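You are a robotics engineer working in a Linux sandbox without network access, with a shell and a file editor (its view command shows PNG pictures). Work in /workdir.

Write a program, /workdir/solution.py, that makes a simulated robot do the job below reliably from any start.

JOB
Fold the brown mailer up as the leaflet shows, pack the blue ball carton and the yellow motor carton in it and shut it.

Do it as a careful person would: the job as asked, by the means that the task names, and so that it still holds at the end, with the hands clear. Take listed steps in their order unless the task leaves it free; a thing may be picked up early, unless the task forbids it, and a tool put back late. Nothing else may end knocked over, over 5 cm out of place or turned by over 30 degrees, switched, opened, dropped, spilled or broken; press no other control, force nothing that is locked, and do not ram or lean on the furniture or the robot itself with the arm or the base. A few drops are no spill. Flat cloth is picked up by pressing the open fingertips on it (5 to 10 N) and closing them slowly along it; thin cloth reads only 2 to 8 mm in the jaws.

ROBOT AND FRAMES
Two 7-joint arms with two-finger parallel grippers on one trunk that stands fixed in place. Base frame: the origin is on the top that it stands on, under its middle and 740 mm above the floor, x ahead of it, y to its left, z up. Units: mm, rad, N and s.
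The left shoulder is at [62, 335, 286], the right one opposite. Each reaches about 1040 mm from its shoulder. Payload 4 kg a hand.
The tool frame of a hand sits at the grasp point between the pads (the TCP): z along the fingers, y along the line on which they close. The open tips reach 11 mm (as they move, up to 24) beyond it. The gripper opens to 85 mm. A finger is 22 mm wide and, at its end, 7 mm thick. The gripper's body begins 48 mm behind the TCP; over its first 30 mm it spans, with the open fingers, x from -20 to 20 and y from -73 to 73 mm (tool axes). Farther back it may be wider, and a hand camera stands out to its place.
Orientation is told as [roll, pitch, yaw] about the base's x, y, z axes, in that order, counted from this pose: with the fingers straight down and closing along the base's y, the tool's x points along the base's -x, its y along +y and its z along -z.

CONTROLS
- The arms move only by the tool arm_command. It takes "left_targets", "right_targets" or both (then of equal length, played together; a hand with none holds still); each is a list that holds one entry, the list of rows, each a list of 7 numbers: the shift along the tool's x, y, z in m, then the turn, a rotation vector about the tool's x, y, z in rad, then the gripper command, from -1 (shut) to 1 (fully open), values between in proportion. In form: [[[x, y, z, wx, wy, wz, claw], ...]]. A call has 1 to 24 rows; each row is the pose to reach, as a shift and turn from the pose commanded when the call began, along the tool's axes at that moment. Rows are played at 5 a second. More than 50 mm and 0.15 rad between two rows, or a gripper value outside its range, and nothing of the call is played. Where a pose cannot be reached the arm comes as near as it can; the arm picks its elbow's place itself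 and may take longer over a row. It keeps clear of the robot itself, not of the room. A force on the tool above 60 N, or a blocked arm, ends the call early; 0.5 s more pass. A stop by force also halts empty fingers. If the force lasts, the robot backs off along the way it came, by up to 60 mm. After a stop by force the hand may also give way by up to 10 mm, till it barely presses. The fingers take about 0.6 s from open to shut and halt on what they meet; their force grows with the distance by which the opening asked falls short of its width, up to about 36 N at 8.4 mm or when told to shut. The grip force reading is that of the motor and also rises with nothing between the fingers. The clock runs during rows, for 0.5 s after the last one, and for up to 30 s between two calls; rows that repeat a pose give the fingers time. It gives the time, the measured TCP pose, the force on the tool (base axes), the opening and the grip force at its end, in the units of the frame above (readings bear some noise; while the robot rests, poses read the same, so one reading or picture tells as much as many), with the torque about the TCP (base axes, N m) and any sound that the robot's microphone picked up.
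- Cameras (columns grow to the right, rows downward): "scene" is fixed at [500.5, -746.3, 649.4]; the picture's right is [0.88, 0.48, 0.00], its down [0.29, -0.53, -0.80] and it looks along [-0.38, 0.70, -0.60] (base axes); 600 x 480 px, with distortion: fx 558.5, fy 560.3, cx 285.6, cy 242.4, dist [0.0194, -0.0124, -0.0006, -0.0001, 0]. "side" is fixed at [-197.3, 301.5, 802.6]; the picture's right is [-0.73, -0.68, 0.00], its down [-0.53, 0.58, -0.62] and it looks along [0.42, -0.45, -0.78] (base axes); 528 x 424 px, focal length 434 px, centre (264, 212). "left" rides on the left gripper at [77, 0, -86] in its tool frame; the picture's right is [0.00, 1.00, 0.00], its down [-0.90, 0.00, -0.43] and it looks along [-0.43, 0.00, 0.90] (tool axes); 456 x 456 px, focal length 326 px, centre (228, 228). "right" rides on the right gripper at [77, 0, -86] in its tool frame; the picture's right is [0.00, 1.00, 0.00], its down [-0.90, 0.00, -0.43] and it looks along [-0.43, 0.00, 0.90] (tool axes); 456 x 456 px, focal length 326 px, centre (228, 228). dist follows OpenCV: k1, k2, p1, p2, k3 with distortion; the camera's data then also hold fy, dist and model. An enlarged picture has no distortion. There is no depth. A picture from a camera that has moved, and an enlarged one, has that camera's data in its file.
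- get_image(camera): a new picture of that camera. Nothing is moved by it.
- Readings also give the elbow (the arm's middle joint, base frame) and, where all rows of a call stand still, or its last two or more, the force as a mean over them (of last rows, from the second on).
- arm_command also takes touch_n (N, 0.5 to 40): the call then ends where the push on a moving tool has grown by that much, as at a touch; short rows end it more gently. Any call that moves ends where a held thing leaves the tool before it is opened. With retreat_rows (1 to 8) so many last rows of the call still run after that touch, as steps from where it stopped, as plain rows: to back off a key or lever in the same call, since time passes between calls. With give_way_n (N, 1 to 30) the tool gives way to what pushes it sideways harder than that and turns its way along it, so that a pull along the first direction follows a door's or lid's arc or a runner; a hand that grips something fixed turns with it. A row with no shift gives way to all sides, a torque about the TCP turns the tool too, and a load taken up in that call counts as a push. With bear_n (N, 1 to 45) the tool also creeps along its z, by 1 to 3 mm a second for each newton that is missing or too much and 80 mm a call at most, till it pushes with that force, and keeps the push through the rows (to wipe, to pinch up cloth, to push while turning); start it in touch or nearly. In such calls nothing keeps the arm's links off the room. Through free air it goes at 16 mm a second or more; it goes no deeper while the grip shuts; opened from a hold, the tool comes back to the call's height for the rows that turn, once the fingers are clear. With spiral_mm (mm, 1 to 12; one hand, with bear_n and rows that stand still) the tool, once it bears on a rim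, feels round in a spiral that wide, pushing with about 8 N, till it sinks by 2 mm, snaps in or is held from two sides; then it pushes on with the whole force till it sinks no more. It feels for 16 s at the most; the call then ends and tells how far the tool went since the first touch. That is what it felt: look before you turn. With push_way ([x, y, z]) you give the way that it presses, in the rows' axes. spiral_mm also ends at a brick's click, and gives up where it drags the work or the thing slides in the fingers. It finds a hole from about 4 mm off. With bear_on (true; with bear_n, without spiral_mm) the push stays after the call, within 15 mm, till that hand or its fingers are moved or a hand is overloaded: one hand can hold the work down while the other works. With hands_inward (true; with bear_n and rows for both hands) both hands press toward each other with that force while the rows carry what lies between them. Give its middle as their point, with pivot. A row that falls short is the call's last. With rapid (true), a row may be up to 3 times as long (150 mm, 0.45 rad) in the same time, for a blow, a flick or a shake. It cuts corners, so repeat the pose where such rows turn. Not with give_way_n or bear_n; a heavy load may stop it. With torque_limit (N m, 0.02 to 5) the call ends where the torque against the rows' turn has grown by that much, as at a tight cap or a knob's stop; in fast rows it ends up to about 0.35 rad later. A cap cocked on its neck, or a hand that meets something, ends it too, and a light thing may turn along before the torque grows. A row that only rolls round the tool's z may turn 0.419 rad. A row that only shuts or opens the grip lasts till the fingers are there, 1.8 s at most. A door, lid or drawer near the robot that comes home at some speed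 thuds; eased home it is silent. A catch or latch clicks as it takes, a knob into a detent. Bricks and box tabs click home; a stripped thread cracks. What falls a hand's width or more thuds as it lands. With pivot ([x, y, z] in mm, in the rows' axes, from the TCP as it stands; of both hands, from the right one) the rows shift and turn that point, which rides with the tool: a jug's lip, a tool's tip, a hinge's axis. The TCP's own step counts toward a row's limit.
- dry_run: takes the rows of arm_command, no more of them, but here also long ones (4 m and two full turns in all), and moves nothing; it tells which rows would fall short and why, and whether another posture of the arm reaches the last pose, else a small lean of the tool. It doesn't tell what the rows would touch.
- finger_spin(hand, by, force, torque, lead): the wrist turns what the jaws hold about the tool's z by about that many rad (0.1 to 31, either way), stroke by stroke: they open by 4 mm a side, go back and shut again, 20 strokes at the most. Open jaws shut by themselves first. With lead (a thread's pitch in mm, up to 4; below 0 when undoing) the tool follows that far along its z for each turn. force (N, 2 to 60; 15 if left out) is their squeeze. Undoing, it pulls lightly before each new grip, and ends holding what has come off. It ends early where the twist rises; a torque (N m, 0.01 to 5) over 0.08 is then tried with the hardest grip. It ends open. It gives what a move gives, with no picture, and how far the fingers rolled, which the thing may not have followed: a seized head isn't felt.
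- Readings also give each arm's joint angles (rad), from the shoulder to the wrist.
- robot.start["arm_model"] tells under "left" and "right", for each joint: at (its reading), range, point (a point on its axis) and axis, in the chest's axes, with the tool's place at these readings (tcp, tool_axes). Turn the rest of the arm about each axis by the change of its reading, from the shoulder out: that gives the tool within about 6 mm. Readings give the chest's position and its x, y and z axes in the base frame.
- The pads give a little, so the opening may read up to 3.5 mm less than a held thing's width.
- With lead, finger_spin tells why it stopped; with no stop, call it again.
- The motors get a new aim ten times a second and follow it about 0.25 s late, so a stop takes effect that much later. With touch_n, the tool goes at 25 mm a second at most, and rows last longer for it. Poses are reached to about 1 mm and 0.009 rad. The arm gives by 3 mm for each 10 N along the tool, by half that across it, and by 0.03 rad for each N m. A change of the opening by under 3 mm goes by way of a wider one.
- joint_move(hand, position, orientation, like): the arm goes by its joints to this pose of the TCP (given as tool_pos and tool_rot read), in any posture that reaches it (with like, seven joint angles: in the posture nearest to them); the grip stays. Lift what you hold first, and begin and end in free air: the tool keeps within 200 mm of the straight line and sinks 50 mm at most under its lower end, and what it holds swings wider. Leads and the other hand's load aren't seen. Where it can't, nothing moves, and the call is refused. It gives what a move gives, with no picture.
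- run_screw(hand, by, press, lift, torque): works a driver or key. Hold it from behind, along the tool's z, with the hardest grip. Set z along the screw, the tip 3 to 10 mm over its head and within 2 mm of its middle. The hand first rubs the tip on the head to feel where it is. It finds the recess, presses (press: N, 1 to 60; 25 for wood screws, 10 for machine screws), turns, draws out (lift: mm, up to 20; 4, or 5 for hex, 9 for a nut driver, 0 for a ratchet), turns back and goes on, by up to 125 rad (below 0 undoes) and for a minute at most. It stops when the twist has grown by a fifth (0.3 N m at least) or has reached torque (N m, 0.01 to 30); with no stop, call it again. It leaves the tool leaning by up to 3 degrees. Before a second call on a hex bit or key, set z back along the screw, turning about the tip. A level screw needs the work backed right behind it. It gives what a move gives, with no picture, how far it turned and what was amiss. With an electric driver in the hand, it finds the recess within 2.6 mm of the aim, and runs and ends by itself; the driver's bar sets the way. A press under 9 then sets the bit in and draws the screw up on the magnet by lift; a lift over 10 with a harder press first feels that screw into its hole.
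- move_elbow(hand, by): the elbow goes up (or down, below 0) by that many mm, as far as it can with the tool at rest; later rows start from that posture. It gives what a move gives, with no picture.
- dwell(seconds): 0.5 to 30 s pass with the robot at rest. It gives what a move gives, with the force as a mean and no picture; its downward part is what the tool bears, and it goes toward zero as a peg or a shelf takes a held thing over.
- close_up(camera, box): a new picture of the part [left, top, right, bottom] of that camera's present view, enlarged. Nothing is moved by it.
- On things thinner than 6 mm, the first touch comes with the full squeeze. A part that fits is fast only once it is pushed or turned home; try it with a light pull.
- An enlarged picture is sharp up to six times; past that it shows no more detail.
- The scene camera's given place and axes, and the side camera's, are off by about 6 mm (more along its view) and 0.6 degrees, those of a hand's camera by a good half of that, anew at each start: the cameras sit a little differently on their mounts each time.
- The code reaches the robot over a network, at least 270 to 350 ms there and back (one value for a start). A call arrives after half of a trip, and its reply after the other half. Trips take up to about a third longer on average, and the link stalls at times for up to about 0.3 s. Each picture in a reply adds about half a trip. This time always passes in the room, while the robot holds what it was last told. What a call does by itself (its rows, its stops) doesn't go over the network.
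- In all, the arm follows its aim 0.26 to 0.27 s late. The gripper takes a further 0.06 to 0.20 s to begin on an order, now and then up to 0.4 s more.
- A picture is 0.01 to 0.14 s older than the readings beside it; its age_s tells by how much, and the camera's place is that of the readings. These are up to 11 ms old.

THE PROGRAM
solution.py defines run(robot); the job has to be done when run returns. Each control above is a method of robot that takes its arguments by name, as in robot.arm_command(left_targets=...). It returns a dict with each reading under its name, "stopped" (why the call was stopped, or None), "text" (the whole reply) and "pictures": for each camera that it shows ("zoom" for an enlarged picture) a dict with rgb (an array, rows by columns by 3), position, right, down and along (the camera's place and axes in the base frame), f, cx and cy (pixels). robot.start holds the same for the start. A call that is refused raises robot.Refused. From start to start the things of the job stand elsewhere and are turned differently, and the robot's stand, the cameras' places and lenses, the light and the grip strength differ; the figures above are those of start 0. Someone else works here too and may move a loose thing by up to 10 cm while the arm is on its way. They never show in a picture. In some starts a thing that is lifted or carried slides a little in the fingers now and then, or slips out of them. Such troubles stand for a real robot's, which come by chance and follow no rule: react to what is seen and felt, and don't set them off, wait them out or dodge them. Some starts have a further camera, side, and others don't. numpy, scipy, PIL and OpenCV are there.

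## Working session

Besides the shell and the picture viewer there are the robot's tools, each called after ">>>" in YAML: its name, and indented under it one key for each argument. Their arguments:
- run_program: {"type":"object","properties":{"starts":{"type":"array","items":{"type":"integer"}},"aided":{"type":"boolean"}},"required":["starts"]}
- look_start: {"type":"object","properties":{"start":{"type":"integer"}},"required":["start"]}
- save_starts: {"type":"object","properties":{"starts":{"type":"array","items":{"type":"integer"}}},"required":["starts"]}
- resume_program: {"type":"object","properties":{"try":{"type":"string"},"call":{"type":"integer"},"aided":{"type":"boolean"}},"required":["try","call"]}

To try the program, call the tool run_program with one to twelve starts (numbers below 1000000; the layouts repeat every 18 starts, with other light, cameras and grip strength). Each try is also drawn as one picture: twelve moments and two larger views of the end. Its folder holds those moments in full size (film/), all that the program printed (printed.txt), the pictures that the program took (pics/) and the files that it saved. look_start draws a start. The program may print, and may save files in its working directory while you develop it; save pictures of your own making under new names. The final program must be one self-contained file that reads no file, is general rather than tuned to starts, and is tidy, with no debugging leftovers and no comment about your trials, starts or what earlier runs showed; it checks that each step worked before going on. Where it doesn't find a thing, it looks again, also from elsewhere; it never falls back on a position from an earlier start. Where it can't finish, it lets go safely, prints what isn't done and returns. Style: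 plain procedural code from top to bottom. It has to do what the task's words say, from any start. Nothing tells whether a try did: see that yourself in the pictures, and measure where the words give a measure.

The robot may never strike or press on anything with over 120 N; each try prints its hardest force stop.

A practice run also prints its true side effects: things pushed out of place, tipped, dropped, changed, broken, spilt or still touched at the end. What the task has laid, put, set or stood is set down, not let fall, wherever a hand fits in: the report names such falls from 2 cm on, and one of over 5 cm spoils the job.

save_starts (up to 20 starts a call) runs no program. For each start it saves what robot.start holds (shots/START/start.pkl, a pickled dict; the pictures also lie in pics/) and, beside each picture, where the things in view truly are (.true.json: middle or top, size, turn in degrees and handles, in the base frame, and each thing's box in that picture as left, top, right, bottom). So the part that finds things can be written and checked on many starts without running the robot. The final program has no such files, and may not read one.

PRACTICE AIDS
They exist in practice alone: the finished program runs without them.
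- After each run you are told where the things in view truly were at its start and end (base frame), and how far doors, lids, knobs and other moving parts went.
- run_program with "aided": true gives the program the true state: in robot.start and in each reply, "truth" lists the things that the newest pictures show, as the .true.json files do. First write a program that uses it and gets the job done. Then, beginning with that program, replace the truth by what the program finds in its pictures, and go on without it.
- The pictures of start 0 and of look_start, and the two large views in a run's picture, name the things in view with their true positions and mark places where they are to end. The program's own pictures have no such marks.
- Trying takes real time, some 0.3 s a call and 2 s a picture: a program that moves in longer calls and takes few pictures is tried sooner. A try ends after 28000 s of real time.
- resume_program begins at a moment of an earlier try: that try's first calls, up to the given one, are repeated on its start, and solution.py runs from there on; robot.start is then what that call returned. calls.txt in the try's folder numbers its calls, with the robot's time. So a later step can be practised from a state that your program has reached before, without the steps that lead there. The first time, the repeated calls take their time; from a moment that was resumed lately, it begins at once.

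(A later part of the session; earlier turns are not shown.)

View /tmp/a.png

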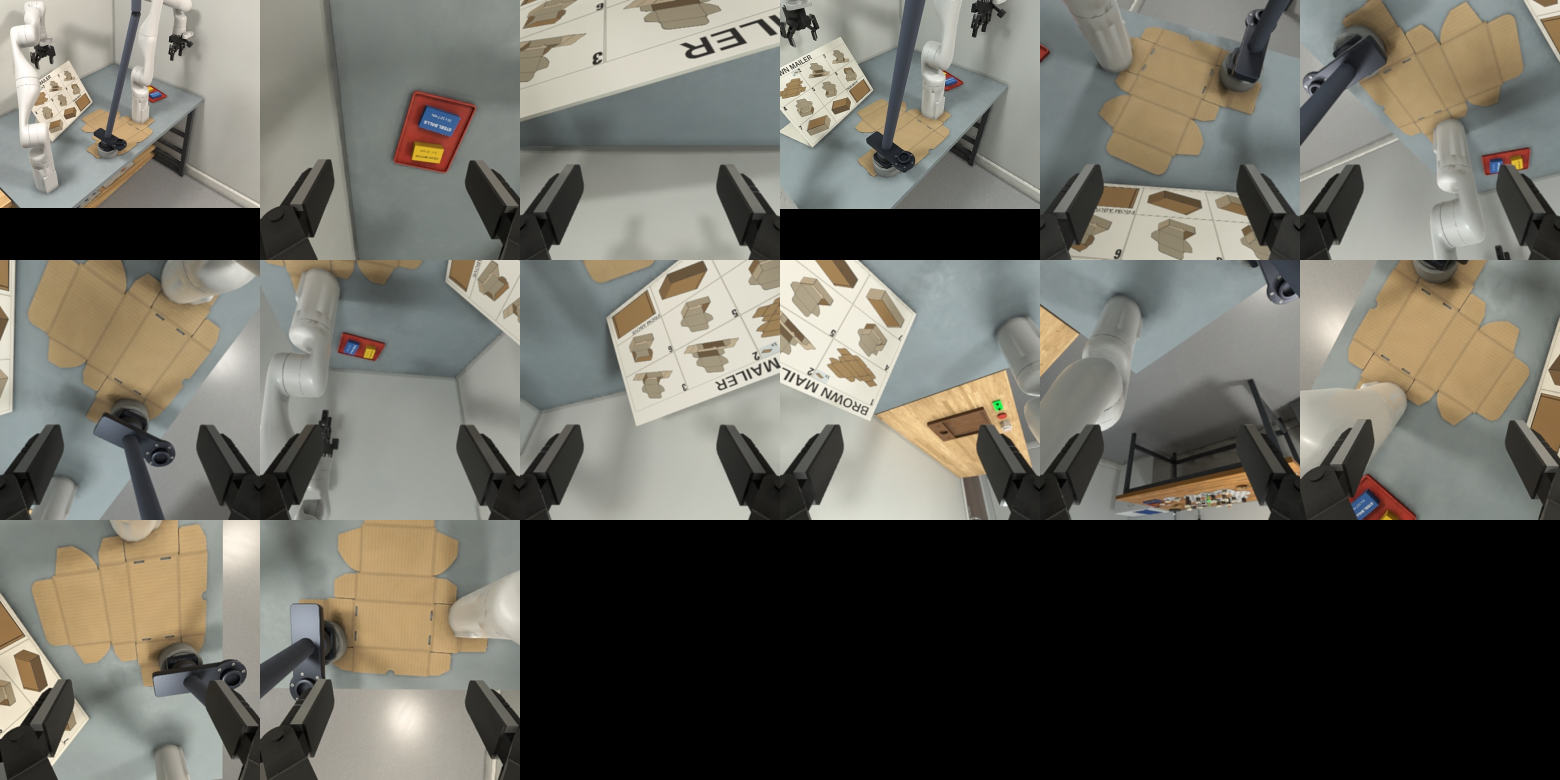

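>>> run_program:
  starts: [0,1,2,4,6,8,9,16]
  aided: true

```text
start 0: the program ran to its end; ended at 395 s after 186 calls; force stops 0; side effects: none; picture: runs/036_start0/film.png
truly, at the start (base frame, mm): brown mailer middle [229.0, -193.0, 2.0], turned 63.0 degrees; blue ball carton middle [104.0, 119.0, 13.0], turned 3.0 degrees; brown mailer inside top [225.0, -191.0, 3.0], turned 63.0 degrees; yellow motor carton middle [94.0, 195.0, 14.0], turned 12.0 degrees; brown mailer front wall middle [304.0, -232.0, 2.0], turned to -0.0 degrees (shut 90.0, open 0.0); brown mailer left front ear middle [251.0, -332.0, 2.0], turned to -0.0 degrees (shut 90.0, open 0.0); brown mailer right front ear middle [355.0, -130.0, 2.0], turned to -0.0 degrees (shut 90.0, open 0.0); brown mailer right inner wall middle [316.0, -23.0, 2.0], turned to -0.0 degrees (shut 90.0, open 0.0); brown mailer left outer wall middle [172.0, -303.0, 2.0], turned to 0.0 degrees (shut 90.0, open 0.0); brown mailer right outer wall middle [286.0, -83.0, 2.0], turned to 0.0 degrees (shut 90.0, open 0.0); brown mailer right wall top middle [301.0, -53.0, 2.0], turned to -0.0 degrees (shut 90.0, open 0.0); brown mailer left wall top middle [157.0, -334.0, 2.0], turned to -0.0 degrees (shut 90.0, open 0.0); brown mailer back wall middle [154.0, -154.0, 2.0], turned to -0.0 degrees (shut 90.0, open 0.0); brown mailer left inner wall middle [142.0, -363.0, 2.0], turned to -0.0 degrees (shut 90.0, open 0.0); brown mailer left back ear middle [103.0, -256.0, 2.0], turned to 0.0 degrees (shut 90.0, open 0.0); brown mailer right back ear middle [207.0, -54.0, 2.0], turned to 0.0 degrees (shut 90.0, open 0.0)
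truly, at the end (base frame, mm): brown mailer middle [264.0, -65.0, 2.0], turned -134.0 degrees; blue ball carton middle [105.0, 125.0, 13.0], turned 6.0 degrees; brown mailer inside top [267.0, -67.0, 3.0], turned -134.0 degrees; yellow motor carton middle [91.0, 200.0, 14.0], turned 15.0 degrees; brown mailer tuck flap middle [323.0, -123.0, 192.0], turned to 1.0 degrees (shut 90.0, open 0.0); brown mailer right lid wing middle [242.0, -189.0, 114.0], turned to 0.2 degrees (shut 90.0, open 0.0); brown mailer lid middle [315.0, -114.0, 114.0], turned to -0.4 degrees (shut 90.0, open 0.0); brown mailer left lid wing middle [388.0, -40.0, 114.0], turned to 0.2 degrees (shut 90.0, open 0.0); brown mailer right back ear middle [237.0, -193.0, 29.0], turned to -30.8 degrees (shut 90.0, open 0.0); brown mailer left inner wall middle [398.0, 72.0, 3.0], turned to 0.9 degrees (shut 90.0, open 0.0); brown mailer left front ear middle [296.0, 63.0, 28.0], turned to -1.1 degrees (shut 90.0, open 0.0); brown mailer back wall middle [306.0, -106.0, 32.0], turned to 81.4 degrees (shut 90.0, open 0.0); brown mailer left wall top middle [374.0, 48.0, 2.0], turned to 1.0 degrees (shut 90.0, open 0.0); brown mailer left back ear middle [391.0, -35.0, 29.0], turned to -30.8 degrees (shut 90.0, open 0.0); brown mailer left outer wall middle [351.0, 24.0, 2.0], turned to 0.1 degrees (shut 90.0, open 0.0); brown mailer right outer wall middle [177.0, -153.0, 2.0], turned to 0.1 degrees (shut 90.0, open 0.0)
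truly, parts that move: brown mailer front wall turns from 90 (shut) to 0 (open) degrees: -0 at the start, -0 to 141.3 on the way, 65 at the end; brown mailer left front ear turns from 90 (shut) to 0 (open) degrees: -0 at the start, -13.3 to -0 on the way, -1.1 at the end; brown mailer right front ear turns from 90 (shut) to 0 (open) degrees: -0 at the start, -13.3 to -0 on the way, -1 at the end; brown mailer right inner wall turns from 90 (shut) to 0 (open) degrees: -0 at the start, -0 to 0.1 on the way, 0.1 at the end; brown mailer left outer wall turns from 90 (shut) to 0 (open) degrees: 0 at the start, -0.1 to 2.7 on the way, 0.1 at the end; brown mailer right outer wall turns from 90 (shut) to 0 (open) degrees: 0 at the start, 0 to 0.5 on the way, 0.1 at the end; brown mailer right wall top turns from 90 (shut) to 0 (open) degrees: -0 at the start, -0 to 0.3 on the way, 0.2 at the end; brown mailer left wall top turns from 90 (shut) to 0 (open) degrees: -0 at the start, -0 to 9.4 on the way, 1 at the end
#35 t64 survey; #60 t134 raise_front; #114 t251 raise_back; Trying again, since the card is not between the fingers.
MISS; Trying again, since the card is not between the fingers.
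Trying again, since the card is not between the fingers.
Trying again, since the card is not between the fingers.
Stopped, since the card is not between the fingers. Not done: folding in the first two ears, folding in the other two ears, locking the first side wall, locking the other side wall, packing the blue carton, packing the yellow carton, folding the first wing, folding the other wing, shutting the lid.

start 1: the program ran to its end; ended at 951 s after 440 calls; force stops 0; side effects: none; picture: runs/036_start1/film.png
truly, at the start (base frame, mm): brown mailer middle [246.0, -104.0, 2.0], turned 81.0 degrees; blue ball carton middle [267.0, 330.0, 13.0], turned 109.0 degrees; brown mailer inside top [242.0, -104.0, 3.0], turned 81.0 degrees; yellow motor carton middle [197.0, 299.0, 14.0], turned 119.0 degrees; brown mailer right front ear middle [345.0, -5.0, 2.0], turned to -0.0 degrees (shut 90.0, open 0.0); brown mailer front wall middle [329.0, -117.0, 2.0], turned to -0.0 degrees (shut 90.0, open 0.0); brown mailer right outer wall middle [265.0, 18.0, 2.0], turned to 0.0 degrees (shut 90.0, open 0.0); brown mailer right wall top middle [270.0, 52.0, 2.0], turned to -0.0 degrees (shut 90.0, open 0.0); brown mailer right inner wall middle [275.0, 85.0, 2.0], turned to -0.0 degrees (shut 90.0, open 0.0); brown mailer left front ear middle [311.0, -229.0, 2.0], turned to -0.0 degrees (shut 90.0, open 0.0); brown mailer right back ear middle [181.0, 21.0, 2.0], turned to 0.0 degrees (shut 90.0, open 0.0); brown mailer back wall middle [162.0, -91.0, 2.0], turned to -0.0 degrees (shut 90.0, open 0.0); brown mailer left outer wall middle [227.0, -227.0, 2.0], turned to 0.0 degrees (shut 90.0, open 0.0); order tray middle [232.0, 315.0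, 5.0], turned 114.0 degrees; brown mailer left wall top middle [222.0, -260.0, 2.0], turned to -0.0 degrees (shut 90.0, open 0.0); brown mailer left back ear middle [146.0, -204.0, 2.0], turned to 0.0 degrees (shut 90.0, open 0.0)
truly, at the end (base frame, mm): brown mailer middle [336.0, -45.0, 2.0], turned 16.0 degrees; brown mailer front wall middle [350.0, -97.0, 32.0], turned to 89.1 degrees (shut 90.0, open 0.0); brown mailer tuck flap middle [350.0, -94.0, 31.0], turned to 88.3 degrees (shut 90.0, open 0.0); brown mailer left wall top middle [249.0, -69.0, 63.0], turned to 90.1 degrees (shut 90.0, open 0.0); brown mailer lid middle [336.0, -45.0, 60.0], turned to 91.3 degrees (shut 90.0, open 0.0); brown mailer back wall middle [321.0, 7.0, 32.0], turned to 91.3 degrees (shut 90.0, open 0.0); brown mailer right wall top middle [423.0, -21.0, 63.0], turned to 87.9 degrees (shut 90.0, open 0.0); brown mailer left inner wall middle [253.0, -68.0, 33.0], turned to 89.2 degrees (shut 90.0, open 0.0); brown mailer left outer wall middle [246.0, -70.0, 32.0], turned to 89.5 degrees (shut 90.0, open 0.0); order tray middle [232.0, 315.0, 5.0], turned 114.0 degrees; brown mailer right lid wing middle [411.0, -23.0, 38.0], turned to 98.3 degrees (shut 90.0, open 0.0); brown mailer right inner wall middle [419.0, -22.0, 33.0], turned to 91.4 degrees (shut 90.0, open 0.0); brown mailer right outer wall middle [426.0, -20.0, 32.0], turned to 89.5 degrees (shut 90.0, open 0.0)
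truly, parts that move: brown mailer right front ear turns from 90 (shut) to 0 (open) degrees: -0 at the start, -13.3 to 144.6 on the way, 89.5 at the end; brown mailer front wall turns from 90 (shut) to 0 (open) degrees: -0 at the start, -0 to 141.3 on the way, 89.1 at the end; brown mailer right outer wall turns from 90 (shut) to 0 (open) degrees: 0 at the start, 0 to 90.4 on the way, 89.5 at the end; brown mailer right wall top turns from 90 (shut) to 0 (open) degrees: -0 at the start, -0 to 99.1 on the way, 87.9 at the end; brown mailer right inner wall turns from 90 (shut) to 0 (open) degrees: -0 at the start, -0 to 108.5 on the way, 91.4 at the end; brown mailer left front ear turns from 90 (shut) to 0 (open) degrees: -0 at the start, -13.3 to 146.3 on the way, 89.5 at the end; brown mailer right back ear turns from 90 (shut) to 0 (open) degrees: 0 at the start, -43.2 to 151.8 on the way, 89.4 at the end; brown mailer back wall turns from 90 (shut) to 0 (open) degrees: -0 at the start, -0.8 to 152.5 on the way, 91.3 at the end
#35 t74 survey; #60 t144 raise_front; #113 t262 raise_back; #153 t347 fold_ears; #185 t420 fold_ears; #216 t487 roll_side; MISS; #253 t570 roll_side; #280 t630 pack; #304 t688 pack; #326 t731 fold_wing; Trying again, since the right hand did not get through.
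#378 t831 fold_wing; #438 t942 shut_lid; The mailer is folded, packed and shut.

start 2: the program ran to its end; ended at 438 s after 186 calls; force stops 0; side effects: none; picture: runs/036_start2/film.png
truly, at the start (base frame, mm): brown mailer middle [249.0, 201.0, 2.0], turned 85.0 degrees; blue ball carton middle [136.0, 632.0, 13.0], turned 135.0 degrees; brown mailer inside top [245.0, 201.0, 3.0], turned 85.0 degrees; yellow motor carton middle [87.0, 574.0, 14.0], turned 145.0 degrees; order tray middle [111.0, 603.0, 5.0], turned 140.0 degrees; brown mailer left front ear middle [321.0, 80.0, 2.0], turned to -0.0 degrees (shut 90.0, open 0.0); brown mailer left wall top middle [234.0, 44.0, 2.0], turned to -0.0 degrees (shut 90.0, open 0.0); brown mailer left outer wall middle [238.0, 77.0, 2.0], turned to 0.0 degrees (shut 90.0, open 0.0); brown mailer left inner wall middle [232.0, 10.0, 2.0], turned to -0.0 degrees (shut 90.0, open 0.0); brown mailer front wall middle [332.0, 193.0, 2.0], turned to -0.0 degrees (shut 90.0, open 0.0); brown mailer left back ear middle [156.0, 95.0, 2.0], turned to 0.0 degrees (shut 90.0, open 0.0); brown mailer back wall middle [164.0, 208.0, 2.0], turned to -0.0 degrees (shut 90.0, open 0.0); brown mailer right front ear middle [341.0, 307.0, 2.0], turned to -0.0 degrees (shut 90.0, open 0.0); brown mailer left lid wing middle [72.0, 112.0, 2.0], turned to 0.0 degrees (shut 90.0, open 0.0); brown mailer right outer wall middle [260.0, 324.0, 2.0], turned to 0.0 degrees (shut 90.0, open 0.0); brown mailer right inner wall middle [266.0, 391.0, 2.0], turned to -0.0 degrees (shut 90.0, open 0.0)
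truly, at the end (base frame, mm): brown mailer middle [257.0, 82.0, 2.0], turned -45.0 degrees; blue ball carton middle [136.0, 632.0, 13.0], turned 135.0 degrees; brown mailer inside top [260.0, 84.0, 3.0], turned -45.0 degrees; yellow motor carton middle [87.0, 574.0, 14.0], turned 145.0 degrees; brown mailer right lid wing middle [382.0, 58.0, 114.0], turned to 0.1 degrees (shut 90.0, open 0.0); brown mailer tuck flap middle [316.0, 140.0, 192.0], turned to 1.0 degrees (shut 90.0, open 0.0); brown mailer left lid wing middle [234.0, 206.0, 114.0], turned to 0.1 degrees (shut 90.0, open 0.0); brown mailer right inner wall middle [392.0, -54.0, 3.0], turned to 1.0 degrees (shut 90.0, open 0.0); brown mailer right front ear middle [290.0, -46.0, 28.0], turned to -0.9 degrees (shut 90.0, open 0.0); brown mailer right wall top middle [369.0, -30.0, 2.0], turned to 1.0 degrees (shut 90.0, open 0.0); brown mailer right back ear middle [385.0, 52.0, 29.0], turned to -28.8 degrees (shut 90.0, open 0.0); brown mailer lid middle [308.0, 132.0, 114.0], turned to -0.3 degrees (shut 90.0, open 0.0); brown mailer right outer wall middle [345.0, -6.0, 2.0], turned to 0.1 degrees (shut 90.0, open 0.0); brown mailer left back ear middle [228.0, 209.0, 29.0], turned to -28.8 degrees (shut 90.0, open 0.0); brown mailer front wall middle [210.0, 35.0, 29.0], turned to 65.4 degrees (shut 90.0, open 0.0); brown mailer back wall middle [299.0, 123.0, 32.0], turned to 81.3 degrees (shut 90.0, open 0.0)
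truly, parts that move: brown mailer left front ear turns from 90 (shut) to 0 (open) degrees: -0 at the start, -14.5 to -0 on the way, -0.8 at the end; brown mailer left wall top turns from 90 (shut) to 0 (open) degrees: -0 at the start, -0 to 0.3 on the way, 0.3 at the end; brown mailer left outer wall turns from 90 (shut) to 0 (open) degrees: 0 at the start, 0 to 0.7 on the way, 0.2 at the end; brown mailer left inner wall turns from 90 (shut) to 0 (open) degrees: -0 at the start, -0 to 0.2 on the way, 0.1 at the end; brown mailer front wall turns from 90 (shut) to 0 (open) degrees: -0 at the start, -0 to 141.9 on the way, 65.4 at the end; brown mailer left back ear turns from 90 (shut) to 0 (open) degrees: 0 at the start, -58.1 to 0.1 on the way, -28.8 at the end; brown mailer back wall turns from 90 (shut) to 0 (open) degrees: -0 at the start, -1 to 157 on the way, 81.3 at the end; brown mailer right front ear turns from 90 (shut) to 0 (open) degrees: -0 at the start, -14.5 to -0 on the way, -0.9 at the end
#36 t73 survey; #60 t136 raise_front; #114 t258 raise_back; Trying again, since the card is not between the fingers.
MISS; Trying again, since the card is not between the fingers.
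Trying again, since the card is not between the fingers.
Trying again, since the card is not between the fingers.
Stopped, since the card is not between the fingers. Not done: folding in the first two ears, folding in the other two ears, locking the first side wall, locking the other side wall, packing the blue carton, packing the yellow carton, folding the first wing, folding the other wing, shutting the lid.

start 4: the program ran to its end; ended at 400 s after 169 calls; force stops 0; side effects: none; picture: runs/036_start4/film.png
truly, at the start (base frame, mm): brown mailer middle [223.0, -62.0, 2.0], turned 72.0 degrees; blue ball carton middle [403.0, 282.0, 13.0], turned -122.0 degrees; brown mailer inside top [219.0, -60.0, 3.0], turned 72.0 degrees; yellow motor carton middle [471.0, 247.0, 14.0], turned -112.0 degrees; order tray middle [437.0, 264.0, 5.0], turned -117.0 degrees; brown mailer front wall middle [303.0, -87.0, 2.0], turned to -0.0 degrees (shut 90.0, open 0.0); brown mailer right front ear middle [337.0, 21.0, 2.0], turned to -0.0 degrees (shut 90.0, open 0.0); brown mailer right outer wall middle [261.0, 57.0, 2.0], turned to 0.0 degrees (shut 90.0, open 0.0); brown mailer right inner wall middle [282.0, 120.0, 2.0], turned to -0.0 degrees (shut 90.0, open 0.0); brown mailer right wall top middle [272.0, 89.0, 2.0], turned to -0.0 degrees (shut 90.0, open 0.0); brown mailer left front ear middle [268.0, -195.0, 2.0], turned to -0.0 degrees (shut 90.0, open 0.0); brown mailer left outer wall middle [185.0, -180.0, 2.0], turned to 0.0 degrees (shut 90.0, open 0.0); brown mailer right back ear middle [179.0, 72.0, 2.0], turned to 0.0 degrees (shut 90.0, open 0.0); brown mailer back wall middle [143.0, -36.0, 2.0], turned to -0.0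 degrees (shut 90.0, open 0.0); brown mailer left wall top middle [175.0, -212.0, 2.0], turned to -0.0 degrees (shut 90.0, open 0.0); brown mailer left back ear middle [109.0, -144.0, 2.0], turned to 0.0 degrees (shut 90.0, open 0.0)
truly, at the end (base frame, mm): brown mailer middle [262.0, -50.0, 2.0], turned -146.0 degrees; blue ball carton middle [403.0, 282.0, 13.0], turned -122.0 degrees; brown mailer inside top [264.0, -54.0, 3.0], turned -146.0 degrees; yellow motor carton middle [471.0, 247.0, 14.0], turned -112.0 degrees; brown mailer tuck flap middle [309.0, -121.0, 192.0], turned to 1.0 degrees (shut 90.0, open 0.0); brown mailer lid middle [302.0, -111.0, 113.0], turned to -0.5 degrees (shut 90.0, open 0.0); brown mailer right lid wing middle [215.0, -169.0, 114.0], turned to 0.1 degrees (shut 90.0, open 0.0); brown mailer left lid wing middle [389.0, -53.0, 114.0], turned to 0.1 degrees (shut 90.0, open 0.0); brown mailer left front ear middle [319.0, 69.0, 27.0], turned to -4.0 degrees (shut 90.0, open 0.0); brown mailer back wall middle [295.0, -99.0, 32.0], turned to 80.8 degrees (shut 90.0, open 0.0); brown mailer right back ear middle [210.0, -171.0, 28.0], turned to -31.6 degrees (shut 90.0, open 0.0); order tray middle [437.0, 264.0, 5.0], turned -117.0 degrees; brown mailer front wall middle [225.0, 5.0, 29.0], turned to 65.8 degrees (shut 90.0, open 0.0); brown mailer left inner wall middle [421.0, 56.0, 3.0], turned to 0.9 degrees (shut 90.0, open 0.0); brown mailer left wall top middle [393.0, 37.0, 2.0], turned to 0.9 degrees (shut 90.0, open 0.0); brown mailer left back ear middle [393.0, -48.0, 28.0], turned to -31.6 degrees (shut 90.0, open 0.0)
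truly, parts that move: brown mailer front wall turns from 90 (shut) to 0 (open) degrees: -0 at the start, -0 to 142.8 on the way, 65.8 at the end; brown mailer right front ear turns from 90 (shut) to 0 (open) degrees: -0 at the start, -17.5 to -0 on the way, -3.9 at the end; brown mailer right outer wall turns from 90 (shut) to 0 (open) degrees: 0 at the start, 0 to 0.6 on the way, 0.2 at the end; brown mailer right inner wall turns from 90 (shut) to 0 (open) degrees: -0 at the start, -0 to 0.1 on the way, 0.1 at the end; brown mailer right wall top turns from 90 (shut) to 0 (open) degrees: -0 at the start, -0 to 0.1 on the way, 0.1 at the end; brown mailer left front ear turns from 90 (shut) to 0 (open) degrees: -0 at the start, -17.5 to -0 on the way, -4 at the end; brown mailer left outer wall turns from 90 (shut) to 0 (open) degrees: 0 at the start, -0.1 to 9.1 on the way, 0 at the end; brown mailer right back ear turns from 90 (shut) to 0 (open) degrees: 0 at the start, -65.2 to 0.2 on the way, -31.6 at the end
#35 t65 survey; #60 t138 raise_front; #99 t230 raise_back; Trying again, since the card is not between the fingers.
MISS; Trying again, since the fingers came down on the card.
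Trying again, since the card is not between the fingers.
Trying again, since the fingers came down on the card.
Stopped, since the card is not between the fingers. Not done: folding in the first two ears, folding in the other two ears, locking the first side wall, locking the other side wall, packing the blue carton, packing the yellow carton, folding the first wing, folding the other wing, shutting the lid.

start 6: the program ran to its end; ended at 406 s after 179 calls; force stops 0; side effects: none; picture: runs/036_start6/film.png
truly, at the start (base frame, mm): brown mailer middle [189.0, -193.0, 2.0], turned 37.0 degrees; blue ball carton middle [457.0, 121.0, 13.0], turned -57.0 degrees; brown mailer inside top [187.0, -190.0, 3.0], turned 37.0 degrees; yellow motor carton middle [517.0, 168.0, 14.0], turned -48.0 degrees; order tray middle [487.0, 144.0, 5.0], turned -52.0 degrees; brown mailer right front ear middle [330.0, -192.0, 2.0], turned to -0.0 degrees (shut 90.0, open 0.0); brown mailer right inner wall middle [343.0, -79.0, 2.0], turned to -0.0 degrees (shut 90.0, open 0.0); brown mailer right wall top middle [316.0, -99.0, 2.0], turned to -0.0 degrees (shut 90.0, open 0.0); brown mailer front wall middle [240.0, -261.0, 2.0], turned to -0.0 degrees (shut 90.0, open 0.0); brown mailer right outer wall middle [289.0, -119.0, 2.0], turned to 0.0 degrees (shut 90.0, open 0.0); brown mailer right back ear middle [231.0, -58.0, 2.0], turned to 0.0 degrees (shut 90.0, open 0.0); brown mailer right lid wing middle [173.0, 4.0, 2.0], turned to 0.0 degrees (shut 90.0, open 0.0); brown mailer left front ear middle [148.0, -328.0, 2.0], turned to -0.0 degrees (shut 90.0, open 0.0)
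truly, at the end (base frame, mm): brown mailer middle [278.0, -119.0, 2.0], turned -168.0 degrees; blue ball carton middle [457.0, 121.0, 13.0], turned -57.0 degrees; brown mailer inside top [279.0, -123.0, 3.0], turned -168.0 degrees; yellow motor carton middle [517.0, 168.0, 14.0], turned -48.0 degrees; brown mailer tuck flap middle [295.0, -198.0, 192.0], turned to 1.0 degrees (shut 90.0, open 0.0); brown mailer lid middle [293.0, -187.0, 114.0], turned to -0.7 degrees (shut 90.0, open 0.0); brown mailer left lid wing middle [395.0, -166.0, 114.0], turned to 0.1 degrees (shut 90.0, open 0.0); brown mailer right lid wing middle [191.0, -209.0, 114.0], turned to 0.1 degrees (shut 90.0, open 0.0); brown mailer back wall middle [290.0, -176.0, 32.0], turned to 82.4 degrees (shut 90.0, open 0.0); brown mailer left back ear middle [400.0, -166.0, 29.0], turned to -34.7 degrees (shut 90.0, open 0.0); brown mailer right back ear middle [186.0, -211.0, 29.0], turned to -34.6 degrees (shut 90.0, open 0.0); order tray middle [487.0, 144.0, 5.0], turned -52.0 degrees; brown mailer left front ear middle [376.0, -31.0, 28.0], turned to -0.9 degrees (shut 90.0, open 0.0); brown mailer front wall middle [265.0, -54.0, 29.0], turned to 65.4 degrees (shut 90.0, open 0.0); brown mailer left outer wall middle [400.0, -94.0, 2.0], turned to 0.0 degrees (shut 90.0, open 0.0); brown mailer left wall top middle [433.0, -87.0, 2.0], turned to 0.7 degrees (shut 90.0, open 0.0)
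truly, parts that move: brown mailer right front ear turns from 90 (shut) to 0 (open) degrees: -0 at the start, -13.7 to -0 on the way, -0.9 at the end; brown mailer right inner wall turns from 90 (shut) to 0 (open) degrees: -0 at the start, -0 to 0.3 on the way, 0.3 at the end; brown mailer right wall top turns from 90 (shut) to 0 (open) degrees: -0 at the start, -0 to 0.5 on the way, 0.4 at the end; brown mailer front wall turns from 90 (shut) to 0 (open) degrees: -0 at the start, -0 to 141.5 on the way, 65.4 at the end; brown mailer right outer wall turns from 90 (shut) to 0 (open) degrees: 0 at the start, 0 to 2.5 on the way, 0.2 at the end; brown mailer right back ear turns from 90 (shut) to 0 (open) degrees: 0 at the start, -71 to 0.2 on the way, -34.6 at the end; brown mailer right lid wing turns from 90 (shut) to 0 (open) degrees: 0 at the start, 0 to 0.4 on the way, 0.1 at the end; brown mailer left front ear turns from 90 (shut) to 0 (open) degrees: -0 at the start, -13.7 to -0 on the way, -0.9 at the end
#36 t71 survey; #71 t164 raise_front; #114 t269 raise_back; Trying again, since the card is not between the fingers.
MISS; Trying again, since the fingers came down on the card.
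Trying again, since the card is not between the fingers.
Trying again, since the fingers came down on the card.
Stopped, since the fingers came down on the card. Not done: folding in the first two ears, folding in the other two ears, locking the first side wall, locking the other side wall, packing the blue carton, packing the yellow carton, folding the first wing, folding the other wing, shutting the lid.

start 8: the program ran to its end; ended at 1086 s after 481 calls; force stops 0; side effects: none; picture: runs/036_start8/film.png
truly, at the start (base frame, mm): brown mailer middle [260.0, -197.0, 2.0], turned 85.0 degrees; blue ball carton middle [82.0, 139.0, 13.0], turned 67.0 degrees; brown mailer inside top [256.0, -197.0, 3.0], turned 85.0 degrees; yellow motor carton middle [9.0, 162.0, 14.0], turned 77.0 degrees; brown mailer left front ear middle [333.0, -318.0, 2.0], turned to -0.0 degrees (shut 90.0, open 0.0); brown mailer right front ear middle [353.0, -91.0, 2.0], turned to -0.0 degrees (shut 90.0, open 0.0); brown mailer right inner wall middle [276.0, -7.0, 2.0], turned to -0.0 degrees (shut 90.0, open 0.0); brown mailer front wall middle [344.0, -205.0, 2.0], turned to -0.0 degrees (shut 90.0, open 0.0); brown mailer right wall top middle [274.0, -40.0, 2.0], turned to -0.0 degrees (shut 90.0, open 0.0); brown mailer left outer wall middle [249.0, -321.0, 2.0], turned to 0.0 degrees (shut 90.0, open 0.0); brown mailer left wall top middle [246.0, -355.0, 2.0], turned to -0.0 degrees (shut 90.0, open 0.0); brown mailer left inner wall middle [243.0, -388.0, 2.0], turned to -0.0 degrees (shut 90.0, open 0.0); brown mailer right outer wall middle [271.0, -74.0, 2.0], turned to 0.0 degrees (shut 90.0, open 0.0); brown mailer left back ear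 middle [167.0, -303.0, 2.0], turned to 0.0 degrees (shut 90.0, open 0.0); brown mailer right back ear middle [187.0, -77.0, 2.0], turned to 0.0 degrees (shut 90.0, open 0.0); brown mailer back wall middle [176.0, -190.0, 2.0], turned to -0.0 degrees (shut 90.0, open 0.0)
truly, at the end (base frame, mm): brown mailer middle [302.0, -168.0, 2.0], turned 164.0 degrees; brown mailer left wall top middle [388.0, -193.0, 63.0], turned to 80.9 degrees (shut 90.0, open 0.0); brown mailer back wall middle [287.0, -220.0, 32.0], turned to 91.3 degrees (shut 90.0, open 0.0); brown mailer lid middle [301.0, -169.0, 60.0], turned to 91.3 degrees (shut 90.0, open 0.0); brown mailer left lid wing middle [377.0, -191.0, 38.0], turned to 97.8 degrees (shut 90.0, open 0.0); brown mailer left inner wall middle [385.0, -192.0, 34.0], turned to 98.3 degrees (shut 90.0, open 0.0); brown mailer left outer wall middle [392.0, -194.0, 32.0], turned to 89.6 degrees (shut 90.0, open 0.0); brown mailer front wall middle [316.0, -116.0, 32.0], turned to 89.1 degrees (shut 90.0, open 0.0); brown mailer tuck flap middle [315.0, -119.0, 31.0], turned to 88.3 degrees (shut 90.0, open 0.0); brown mailer right wall top middle [215.0, -144.0, 63.0], turned to 81.4 degrees (shut 90.0, open 0.0); brown mailer right inner wall middle [218.0, -145.0, 34.0], turned to 97.9 degrees (shut 90.0, open 0.0); brown mailer right outer wall middle [212.0, -143.0, 32.0], turned to 89.6 degrees (shut 90.0, open 0.0)
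truly, parts that move: brown mailer left front ear turns from 90 (shut) to 0 (open) degrees: -0 at the start, -12.5 to 151.3 on the way, 89.5 at the end; brown mailer right front ear turns from 90 (shut) to 0 (open) degrees: -0 at the start, -12.5 to 143.7 on the way, 89.5 at the end; brown mailer right inner wall turns from 90 (shut) to 0 (open) degrees: -0 at the start, -0 to 110.1 on the way, 97.9 at the end; brown mailer front wall turns from 90 (shut) to 0 (open) degrees: -0 at the start, -0 to 140.9 on the way, 89.1 at the end; brown mailer right wall top turns from 90 (shut) to 0 (open) degrees: -0 at the start, -0 to 91 on the way, 81.4 at the end; brown mailer left outer wall turns from 90 (shut) to 0 (open) degrees: 0 at the start, -0.9 to 90 on the way, 89.6 at the end; brown mailer left wall top turns from 90 (shut) to 0 (open) degrees: -0 at the start, -0 to 89.2 on the way, 80.9 at the end; brown mailer left inner wall turns from 90 (shut) to 0 (open) degrees: -0 at the start, -0 to 108.1 on the way, 98.3 at the end
#37 t68 survey; #62 t148 raise_front; #104 t249 raise_back; MISS; #131 t309 fold_ears; #160 t381 fold_ears; MISS; #204 t486 roll_side; MISS; #247 t584 roll_side; Trying again, since the right hand did not get through (stopped in row 7 (right hand): the held thing left the tool; the commanded pose is now the measured one).
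#293 t676 pack; #338 t769 pack; #378 t854 fold_wing; #418 t942 fold_wing; #479 t1076 shut_lid; The mailer is folded, packed and shut.

start 9: the program ran to its end; ended at 400 s after 201 calls; force stops 0; side effects: none; picture: runs/036_start9/film.png
truly, at the start (base frame, mm): brown mailer middle [149.0, 158.0, 2.0], turned 51.0 degrees; blue ball carton middle [97.0, 605.0, 13.0], turned -146.0 degrees; brown mailer inside top [145.0, 160.0, 3.0], turned 51.0 degrees; yellow motor carton middle [144.0, 546.0, 14.0], turned -137.0 degrees; order tray middle [121.0, 576.0, 5.0], turned -142.0 degrees; brown mailer right front ear middle [285.0, 194.0, 2.0], turned to -0.0 degrees (shut 90.0, open 0.0); brown mailer front wall middle [214.0, 105.0, 2.0], turned to -0.0 degrees (shut 90.0, open 0.0); brown mailer right outer wall middle [226.0, 254.0, 2.0], turned to 0.0 degrees (shut 90.0, open 0.0); brown mailer right wall top middle [248.0, 281.0, 2.0], turned to -0.0 degrees (shut 90.0, open 0.0); brown mailer right inner wall middle [268.0, 307.0, 2.0], turned to -0.0 degrees (shut 90.0, open 0.0); brown mailer left front ear middle [142.0, 17.0, 2.0], turned to -0.0 degrees (shut 90.0, open 0.0); brown mailer right back ear middle [155.0, 299.0, 2.0], turned to 0.0 degrees (shut 90.0, open 0.0); brown mailer right lid wing middle [83.0, 344.0, 2.0], turned to 0.0 degrees (shut 90.0, open 0.0)
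truly, at the end (base frame, mm): brown mailer middle [223.0, 128.0, 2.0], turned -50.0 degrees; blue ball carton middle [97.0, 605.0, 13.0], turned -146.0 degrees; brown mailer inside top [226.0, 131.0, 3.0], turned -50.0 degrees; yellow motor carton middle [144.0, 546.0, 14.0], turned -137.0 degrees; brown mailer tuck flap middle [296.0, 190.0, 190.0], turned to 1.2 degrees (shut 90.0, open 0.0); brown mailer right lid wing middle [350.0, 99.0, 113.0], turned to 0.2 degrees (shut 90.0, open 0.0); brown mailer lid middle [283.0, 179.0, 112.0], turned to -0.7 degrees (shut 90.0, open 0.0); brown mailer right back ear middle [348.0, 87.0, 28.0], turned to -22.5 degrees (shut 90.0, open 0.0); brown mailer left lid wing middle [215.0, 258.0, 113.0], turned to 0.1 degrees (shut 90.0, open 0.0); brown mailer back wall middle [269.0, 167.0, 32.0], turned to 78.0 degrees (shut 90.0, open 0.0); brown mailer right outer wall middle [303.0, 33.0, 2.0], turned to 0.2 degrees (shut 90.0, open 0.0); brown mailer right wall top middle [325.0, 8.0, 2.0], turned to 1.0 degrees (shut 90.0, open 0.0); brown mailer right inner wall middle [347.0, -18.0, 3.0], turned to 0.9 degrees (shut 90.0, open 0.0); brown mailer right front ear middle [246.0, -2.0, 28.0], turned to -0.8 degrees (shut 90.0, open 0.0); brown mailer front wall middle [172.0, 85.0, 29.0], turned to 64.6 degrees (shut 90.0, open 0.0); brown mailer left back ear middle [203.0, 258.0, 28.0], turned to -22.5 degrees (shut 90.0, open 0.0)
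truly, parts that move: brown mailer right front ear turns from 90 (shut) to 0 (open) degrees: -0 at the start, -11.6 to -0 on the way, -0.8 at the end; brown mailer front wall turns from 90 (shut) to 0 (open) degrees: -0 at the start, -0 to 140.5 on the way, 64.6 at the end; brown mailer right outer wall turns from 90 (shut) to 0 (open) degrees: 0 at the start, -0.2 to 2.6 on the way, 0.2 at the end; brown mailer right wall top turns from 90 (shut) to 0 (open) degrees: -0 at the start, -0 to 9.2 on the way, 1 at the end; brown mailer right inner wall turns from 90 (shut) to 0 (open) degrees: -0 at the start, -0 to 5.4 on the way, 0.9 at the end; brown mailer left front ear turns from 90 (shut) to 0 (open) degrees: -0 at the start, -11.6 to -0 on the way, -1.4 at the end; brown mailer right back ear turns from 90 (shut) to 0 (open) degrees: 0 at the start, -49.2 to 1.4 on the way, -22.5 at the end; brown mailer right lid wing turns from 90 (shut) to 0 (open) degrees: 0 at the start, 0 to 0.2 on the way, 0.2 at the end
#36 t70 survey; #89 t185 raise_front; #130 t281 raise_back; Trying again, since the fingers came down on the card.
MISS; Trying again, since the card is not between the fingers.
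Trying again, since the card is not between the fingers.
Trying again, since the card is not between the fingers.
Stopped, since the card is not between the fingers. Not done: folding in the first two ears, folding in the other two ears, locking the first side wall, locking the other side wall, packing the blue carton, packing the yellow carton, folding the first wing, folding the other wing, shutting the lid.

start 16: the program ran to its end; ended at 366 s after 171 calls; force stops 0; side effects: none; picture: runs/036_start16/film.png
truly, at the start (base frame, mm): brown mailer middle [273.0, -153.0, 2.0], turned 77.0 degrees; blue ball carton middle [226.0, 251.0, 13.0], turned -78.0 degrees; brown mailer inside top [269.0, -152.0, 3.0], turned 77.0 degrees; yellow motor carton middle [299.0, 273.0, 14.0], turned -68.0 degrees; brown mailer front wall middle [355.0, -172.0, 2.0], turned to -0.0 degrees (shut 90.0, open 0.0); brown mailer right front ear middle [380.0, -61.0, 2.0], turned to -0.0 degrees (shut 90.0, open 0.0); order tray middle [262.0, 262.0, 5.0], turned -73.0 degrees; brown mailer left front ear middle [329.0, -283.0, 2.0], turned to -0.0 degrees (shut 90.0, open 0.0); brown mailer right outer wall middle [301.0, -32.0, 2.0], turned to 0.0 degrees (shut 90.0, open 0.0); brown mailer left outer wall middle [245.0, -274.0, 2.0], turned to 0.0 degrees (shut 90.0, open 0.0); brown mailer right wall top middle [309.0, 1.0, 2.0], turned to -0.0 degrees (shut 90.0, open 0.0); brown mailer left wall top middle [238.0, -307.0, 2.0], turned to -0.0 degrees (shut 90.0, open 0.0); brown mailer right inner wall middle [316.0, 33.0, 2.0], turned to -0.0 degrees (shut 90.0, open 0.0); brown mailer back wall middle [191.0, -134.0, 2.0], turned to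 -0.0 degrees (shut 90.0, open 0.0); brown mailer left inner wall middle [230.0, -339.0, 2.0], turned to -0.0 degrees (shut 90.0, open 0.0); brown mailer right back ear middle [218.0, -24.0, 2.0], turned to 0.0 degrees (shut 90.0, open 0.0)
truly, at the end (base frame, mm): brown mailer middle [266.0, -181.0, 2.0], turned -26.0 degrees; blue ball carton middle [226.0, 251.0, 13.0], turned -78.0 degrees; brown mailer inside top [267.0, -178.0, 3.0], turned -26.0 degrees; yellow motor carton middle [299.0, 273.0, 14.0], turned -68.0 degrees; brown mailer right lid wing middle [390.0, -164.0, 114.0], turned to 0.1 degrees (shut 90.0, open 0.0); brown mailer tuck flap middle [300.0, -109.0, 192.0], turned to 1.1 degrees (shut 90.0, open 0.0); brown mailer right front ear middle [339.0, -291.0, 28.0], turned to -1.0 degrees (shut 90.0, open 0.0); brown mailer right inner wall middle [438.0, -264.0, 3.0], turned to 1.1 degrees (shut 90.0, open 0.0); brown mailer lid middle [296.0, -119.0, 114.0], turned to -0.2 degrees (shut 90.0, open 0.0); brown mailer right wall top middle [408.0, -250.0, 2.0], turned to 1.1 degrees (shut 90.0, open 0.0); brown mailer right back ear middle [395.0, -165.0, 29.0], turned to -33.9 degrees (shut 90.0, open 0.0); brown mailer right outer wall middle [377.0, -235.0, 2.0], turned to -0.0 degrees (shut 90.0, open 0.0); brown mailer left lid wing middle [202.0, -73.0, 114.0], turned to 0.1 degrees (shut 90.0, open 0.0); order tray middle [262.0, 262.0, 5.0], turned -73.0 degrees; brown mailer front wall middle [237.0, -242.0, 29.0], turned to 64.7 degrees (shut 90.0, open 0.0); brown mailer back wall middle [291.0, -129.0, 32.0], turned to 82.4 degrees (shut 90.0, open 0.0)
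truly, parts that move: brown mailer front wall turns from 90 (shut) to 0 (open) degrees: -0 at the start, -0 to 140.5 on the way, 64.7 at the end; brown mailer right front ear turns from 90 (shut) to 0 (open) degrees: -0 at the start, -11.6 to -0 on the way, -1 at the end; brown mailer left front ear turns from 90 (shut) to 0 (open) degrees: -0 at the start, -11.6 to -0 on the way, -1 at the end; brown mailer right outer wall turns from 90 (shut) to 0 (open) degrees: 0 at the start, -0.2 to 2.6 on the way, -0 at the end; brown mailer left outer wall turns from 90 (shut) to 0 (open) degrees: 0 at the start, 0 to 0.7 on the way, 0 at the end; brown mailer right wall top turns from 90 (shut) to 0 (open) degrees: -0 at the start, -0 to 7.2 on the way, 1.1 at the end; brown mailer left wall top turns from 90 (shut) to 0 (open) degrees: -0 at the start, -0 to 0.3 on the way, 0.2 at the end; brown mailer right inner wall turns from 90 (shut) to 0 (open) degrees: -0 at the start, -0 to 2.1 on the way, 1.1 at the end
#36 t66 survey; #61 t138 raise_front; #102 t230 raise_back; Trying again, since the card is not between the fingers.
MISS; Trying again, since the card is not between the fingers.
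Trying again, since the card is not between the fingers.
Trying again, since the card is not between the fingers.
Stopped, since the card is not between the fingers. Not done: folding in the first two ears, folding in the other two ears, locking the first side wall, locking the other side wall, packing the blue carton, packing the yellow carton, folding the first wing, folding the other wing, shutting the lid.
```

```bash
cd /workdir && for s in 0 1 4 6 8; do echo "--- $s"; grep -E "raise_back>press|raise_back>let_go>rise|== fold_ears|== raise_back" runs/036_start$s/log.txt | tail -8 | sed -E 's/ q\[[^]]*\]//; s/arm_c //; s/ +/ /g; s/\[ /[/g; s/^(#[0-9]+) [0-9]+\/([0-9]+) /\1 \2 /' | cut -c1-170; done
```

```text
--- 0
#96 207 raise_back>let_go>rise l tip[-48 -58 278] F[0.6 -0.7 -0.1] w29.7 front=82 back=2 lid=2 @244,-50,-134 tilt5 
#103 230 raise_back>press r tip[-20 22 28] F[-0.6 1.9 13.6] w0.0 front=82 back=142 +be=-12 -be=-12 @242,-48,-135 
#104 234 raise_back>press r tip[-20 22 25] F[0.3 2.2 22.3] w0.0 front=82 back=146 +be=-20 -be=-20 @242,-48,-135 
#105 237 raise_back>press r tip[-19 21 23] F[-0.3 1.6 32.7] w0.0 front=82 back=150 +be=-31 -be=-31 @242,-48,-135 
#106 242 raise_back>press r tip[-20 19 20] F[-0.7 -2.4 31.8] w0.0 front=67 back=158 lid=-4 +be=-62 -be=-62 @242,-48,-136 
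#110 251 raise_back>let_go>rise l tip[-140 -11 270] F[0.1 -0.1 0. ] w0.0 front=65 back=93 +be=-31 -be=-31 @242,-48,-135 
== raise_back rt=354 front=65 back=93 +be=-31 -be=-31 @242,-48,-135
--- 1
#102 242 raise_back>press r tip[-22 22 26] F[0.2 1.8 13.1] w0.0 front=82 back=142 +be=-11 -be=-11 -t=2 @238,-43,-136 
#103 245 raise_back>press r tip[-22 23 23] F[0.8 4. 23.3] w0.0 front=82 back=145 +be=-18 -be=-18 -t=2 @238,-43,-136 
#104 248 raise_back>press r tip[-22 22 22] F[0.8 3. 33.1] w0.0 front=82 back=148 +be=-28 -be=-28 -t=2 @238,-43,-136 
#105 253 raise_back>press r tip[-22 21 20] F[1.6 2.3 33.3] w0.0 front=79 back=152 +be=-43 -be=-43 -t=2 @238,-43,-136 
#109 262 raise_back>let_go>rise l tip[-138 -9 271] F[0.6 0.2 -0.3] w0.0 front=78 back=90 +be=-19 -be=-19 @238,-43,-136 
== raise_back rt=372 front=78 back=90 +be=-19 -be=-19 @238,-43,-136
== fold_ears rt=497 front=90 back=76 +be=-19 -fe=82 -be=81 @268,9,-135
== fold_ears rt=617 front=90 back=76 +fe=81 +be=85 -fe=82 -be=81 @268,10,-45
--- 4
#81 187 raise_back>let_go>rise l tip[-49 -61 279] F[0.8 0.7 0.8] w29.7 front=82 back=2 lid=2 +fe=-5 -fe=-6 @248,-47,-150 tilt5 
#88 209 raise_back>press r tip[-22 22 27] F[-0.6 1.8 12.3] w0.1 front=82 back=142 +fe=-5 +be=-12 -fe=-6 -be=-12 @247,-44,-151 
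#89 212 raise_back>press r tip[-22 21 25] F[-0.3 2.8 23.9] w0.1 front=82 back=146 +fe=-5 +be=-21 -fe=-6 -be=-21 @247,-44,-151 
#90 216 raise_back>press r tip[-22 20 23] F[-0.4 3. 31.4] w0.1 front=82 back=150 +fe=-5 +be=-32 -fe=-6 -be=-32 @247,-44,-151 
#91 221 raise_back>press r tip[-22 18 19] F[-2.1 -3.5 29.6] w0.1 front=65 back=159 lid=-5 +fe=-5 +be=-65 -fe=-6 -be=-65 @247,-44,-151 
#95 230 raise_back>let_go>rise l tip[-139 -10 270] F[0.7 0.4 0.4] w0.0 front=66 back=94 +fe=-5 +be=-32 -fe=-6 -be=-32 @247,-44,-151 
== raise_back rt=320 front=66 back=94 +fe=-5 +be=-32 -fe=-6 -be=-32 @247,-44,-151
--- 6
#96 222 raise_back>let_go>rise l tip[29 -59 274] F[0.3 0. -0.1] w30.1 front=82 back=2 lid=2 -t=8 -i=6 @272,-115,-165 tilt5 
#103 247 raise_back>press r tip[-18 19 27] F[-1.7 3.8 13.9] w0.0 front=82 back=143 +be=-13 -be=-13 @271,-109,-167 
#104 250 raise_back>press r tip[-18 19 24] F[-1.1 3. 27. ] w0.0 front=82 back=146 +be=-22 -be=-22 @271,-109,-167 
#105 253 raise_back>press r tip[-18 18 23] F[-2.8 3.6 33.2] w0.0 front=82 back=150 +be=-34 -be=-34 @271,-109,-167 
#106 258 raise_back>press r tip[-18 17 18] F[-3.2 0.2 32.9] w0.0 front=62 back=161 lid=-5 +be=-71 -be=-71 @271,-109,-167 
#110 269 raise_back>let_go>rise l tip[-148 -7 267] F[-0.4 0.7 0.8] w0.0 front=65 back=95 +be=-35 -be=-35 @270,-109,-167 
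== raise_back rt=390 front=65 back=95 +be=-35 -be=-35 @270,-109,-167
--- 8
#93 228 raise_back>press r tip[14 20 24] F[-0.9 2.1 13.3] w0.2 front=82 back=139 lid=-5 flap=2 +be=-5 +w=-27 -be=-5 @327,-365,137 
#94 231 raise_back>press r tip[14 21 22] F[-0.5 5.4 23.7] w0.2 front=82 back=142 lid=-4 flap=2 +be=-12 +w=-27 -be=-12 @327,-365,137 
#95 235 raise_back>press r tip[14 20 20] F[-2.3 2.7 34.3] w0.2 front=82 back=146 flap=2 +be=-22 +w=-10 -be=-22 @327,-365,137 
#96 240 raise_back>press r tip[14 19 19] F[-1.8 3. 34.4] w0.2 front=82 back=149 flap=2 +be=-30 +w=-10 -be=-30 @327,-365,137 
#100 249 raise_back>let_go>rise l tip[144 -6 262] F[-0.3 -0.6 0.6] w0.0 front=81 back=88 +be=-13 +w=-9 -be=-13 @340,-359,128 
== raise_back rt=344 front=81 back=88 +be=-13 +w=-9 -be=-13 @340,-359,128
== fold_ears rt=451 front=90 back=74 +be=-13 +w=-9 -fe=86 -be=81 @330,-350,105
== fold_ears rt=551 front=90 back=78 +fe=81 +be=86 +w=-9 -fe=85 -be=81 @328,-322,60
```

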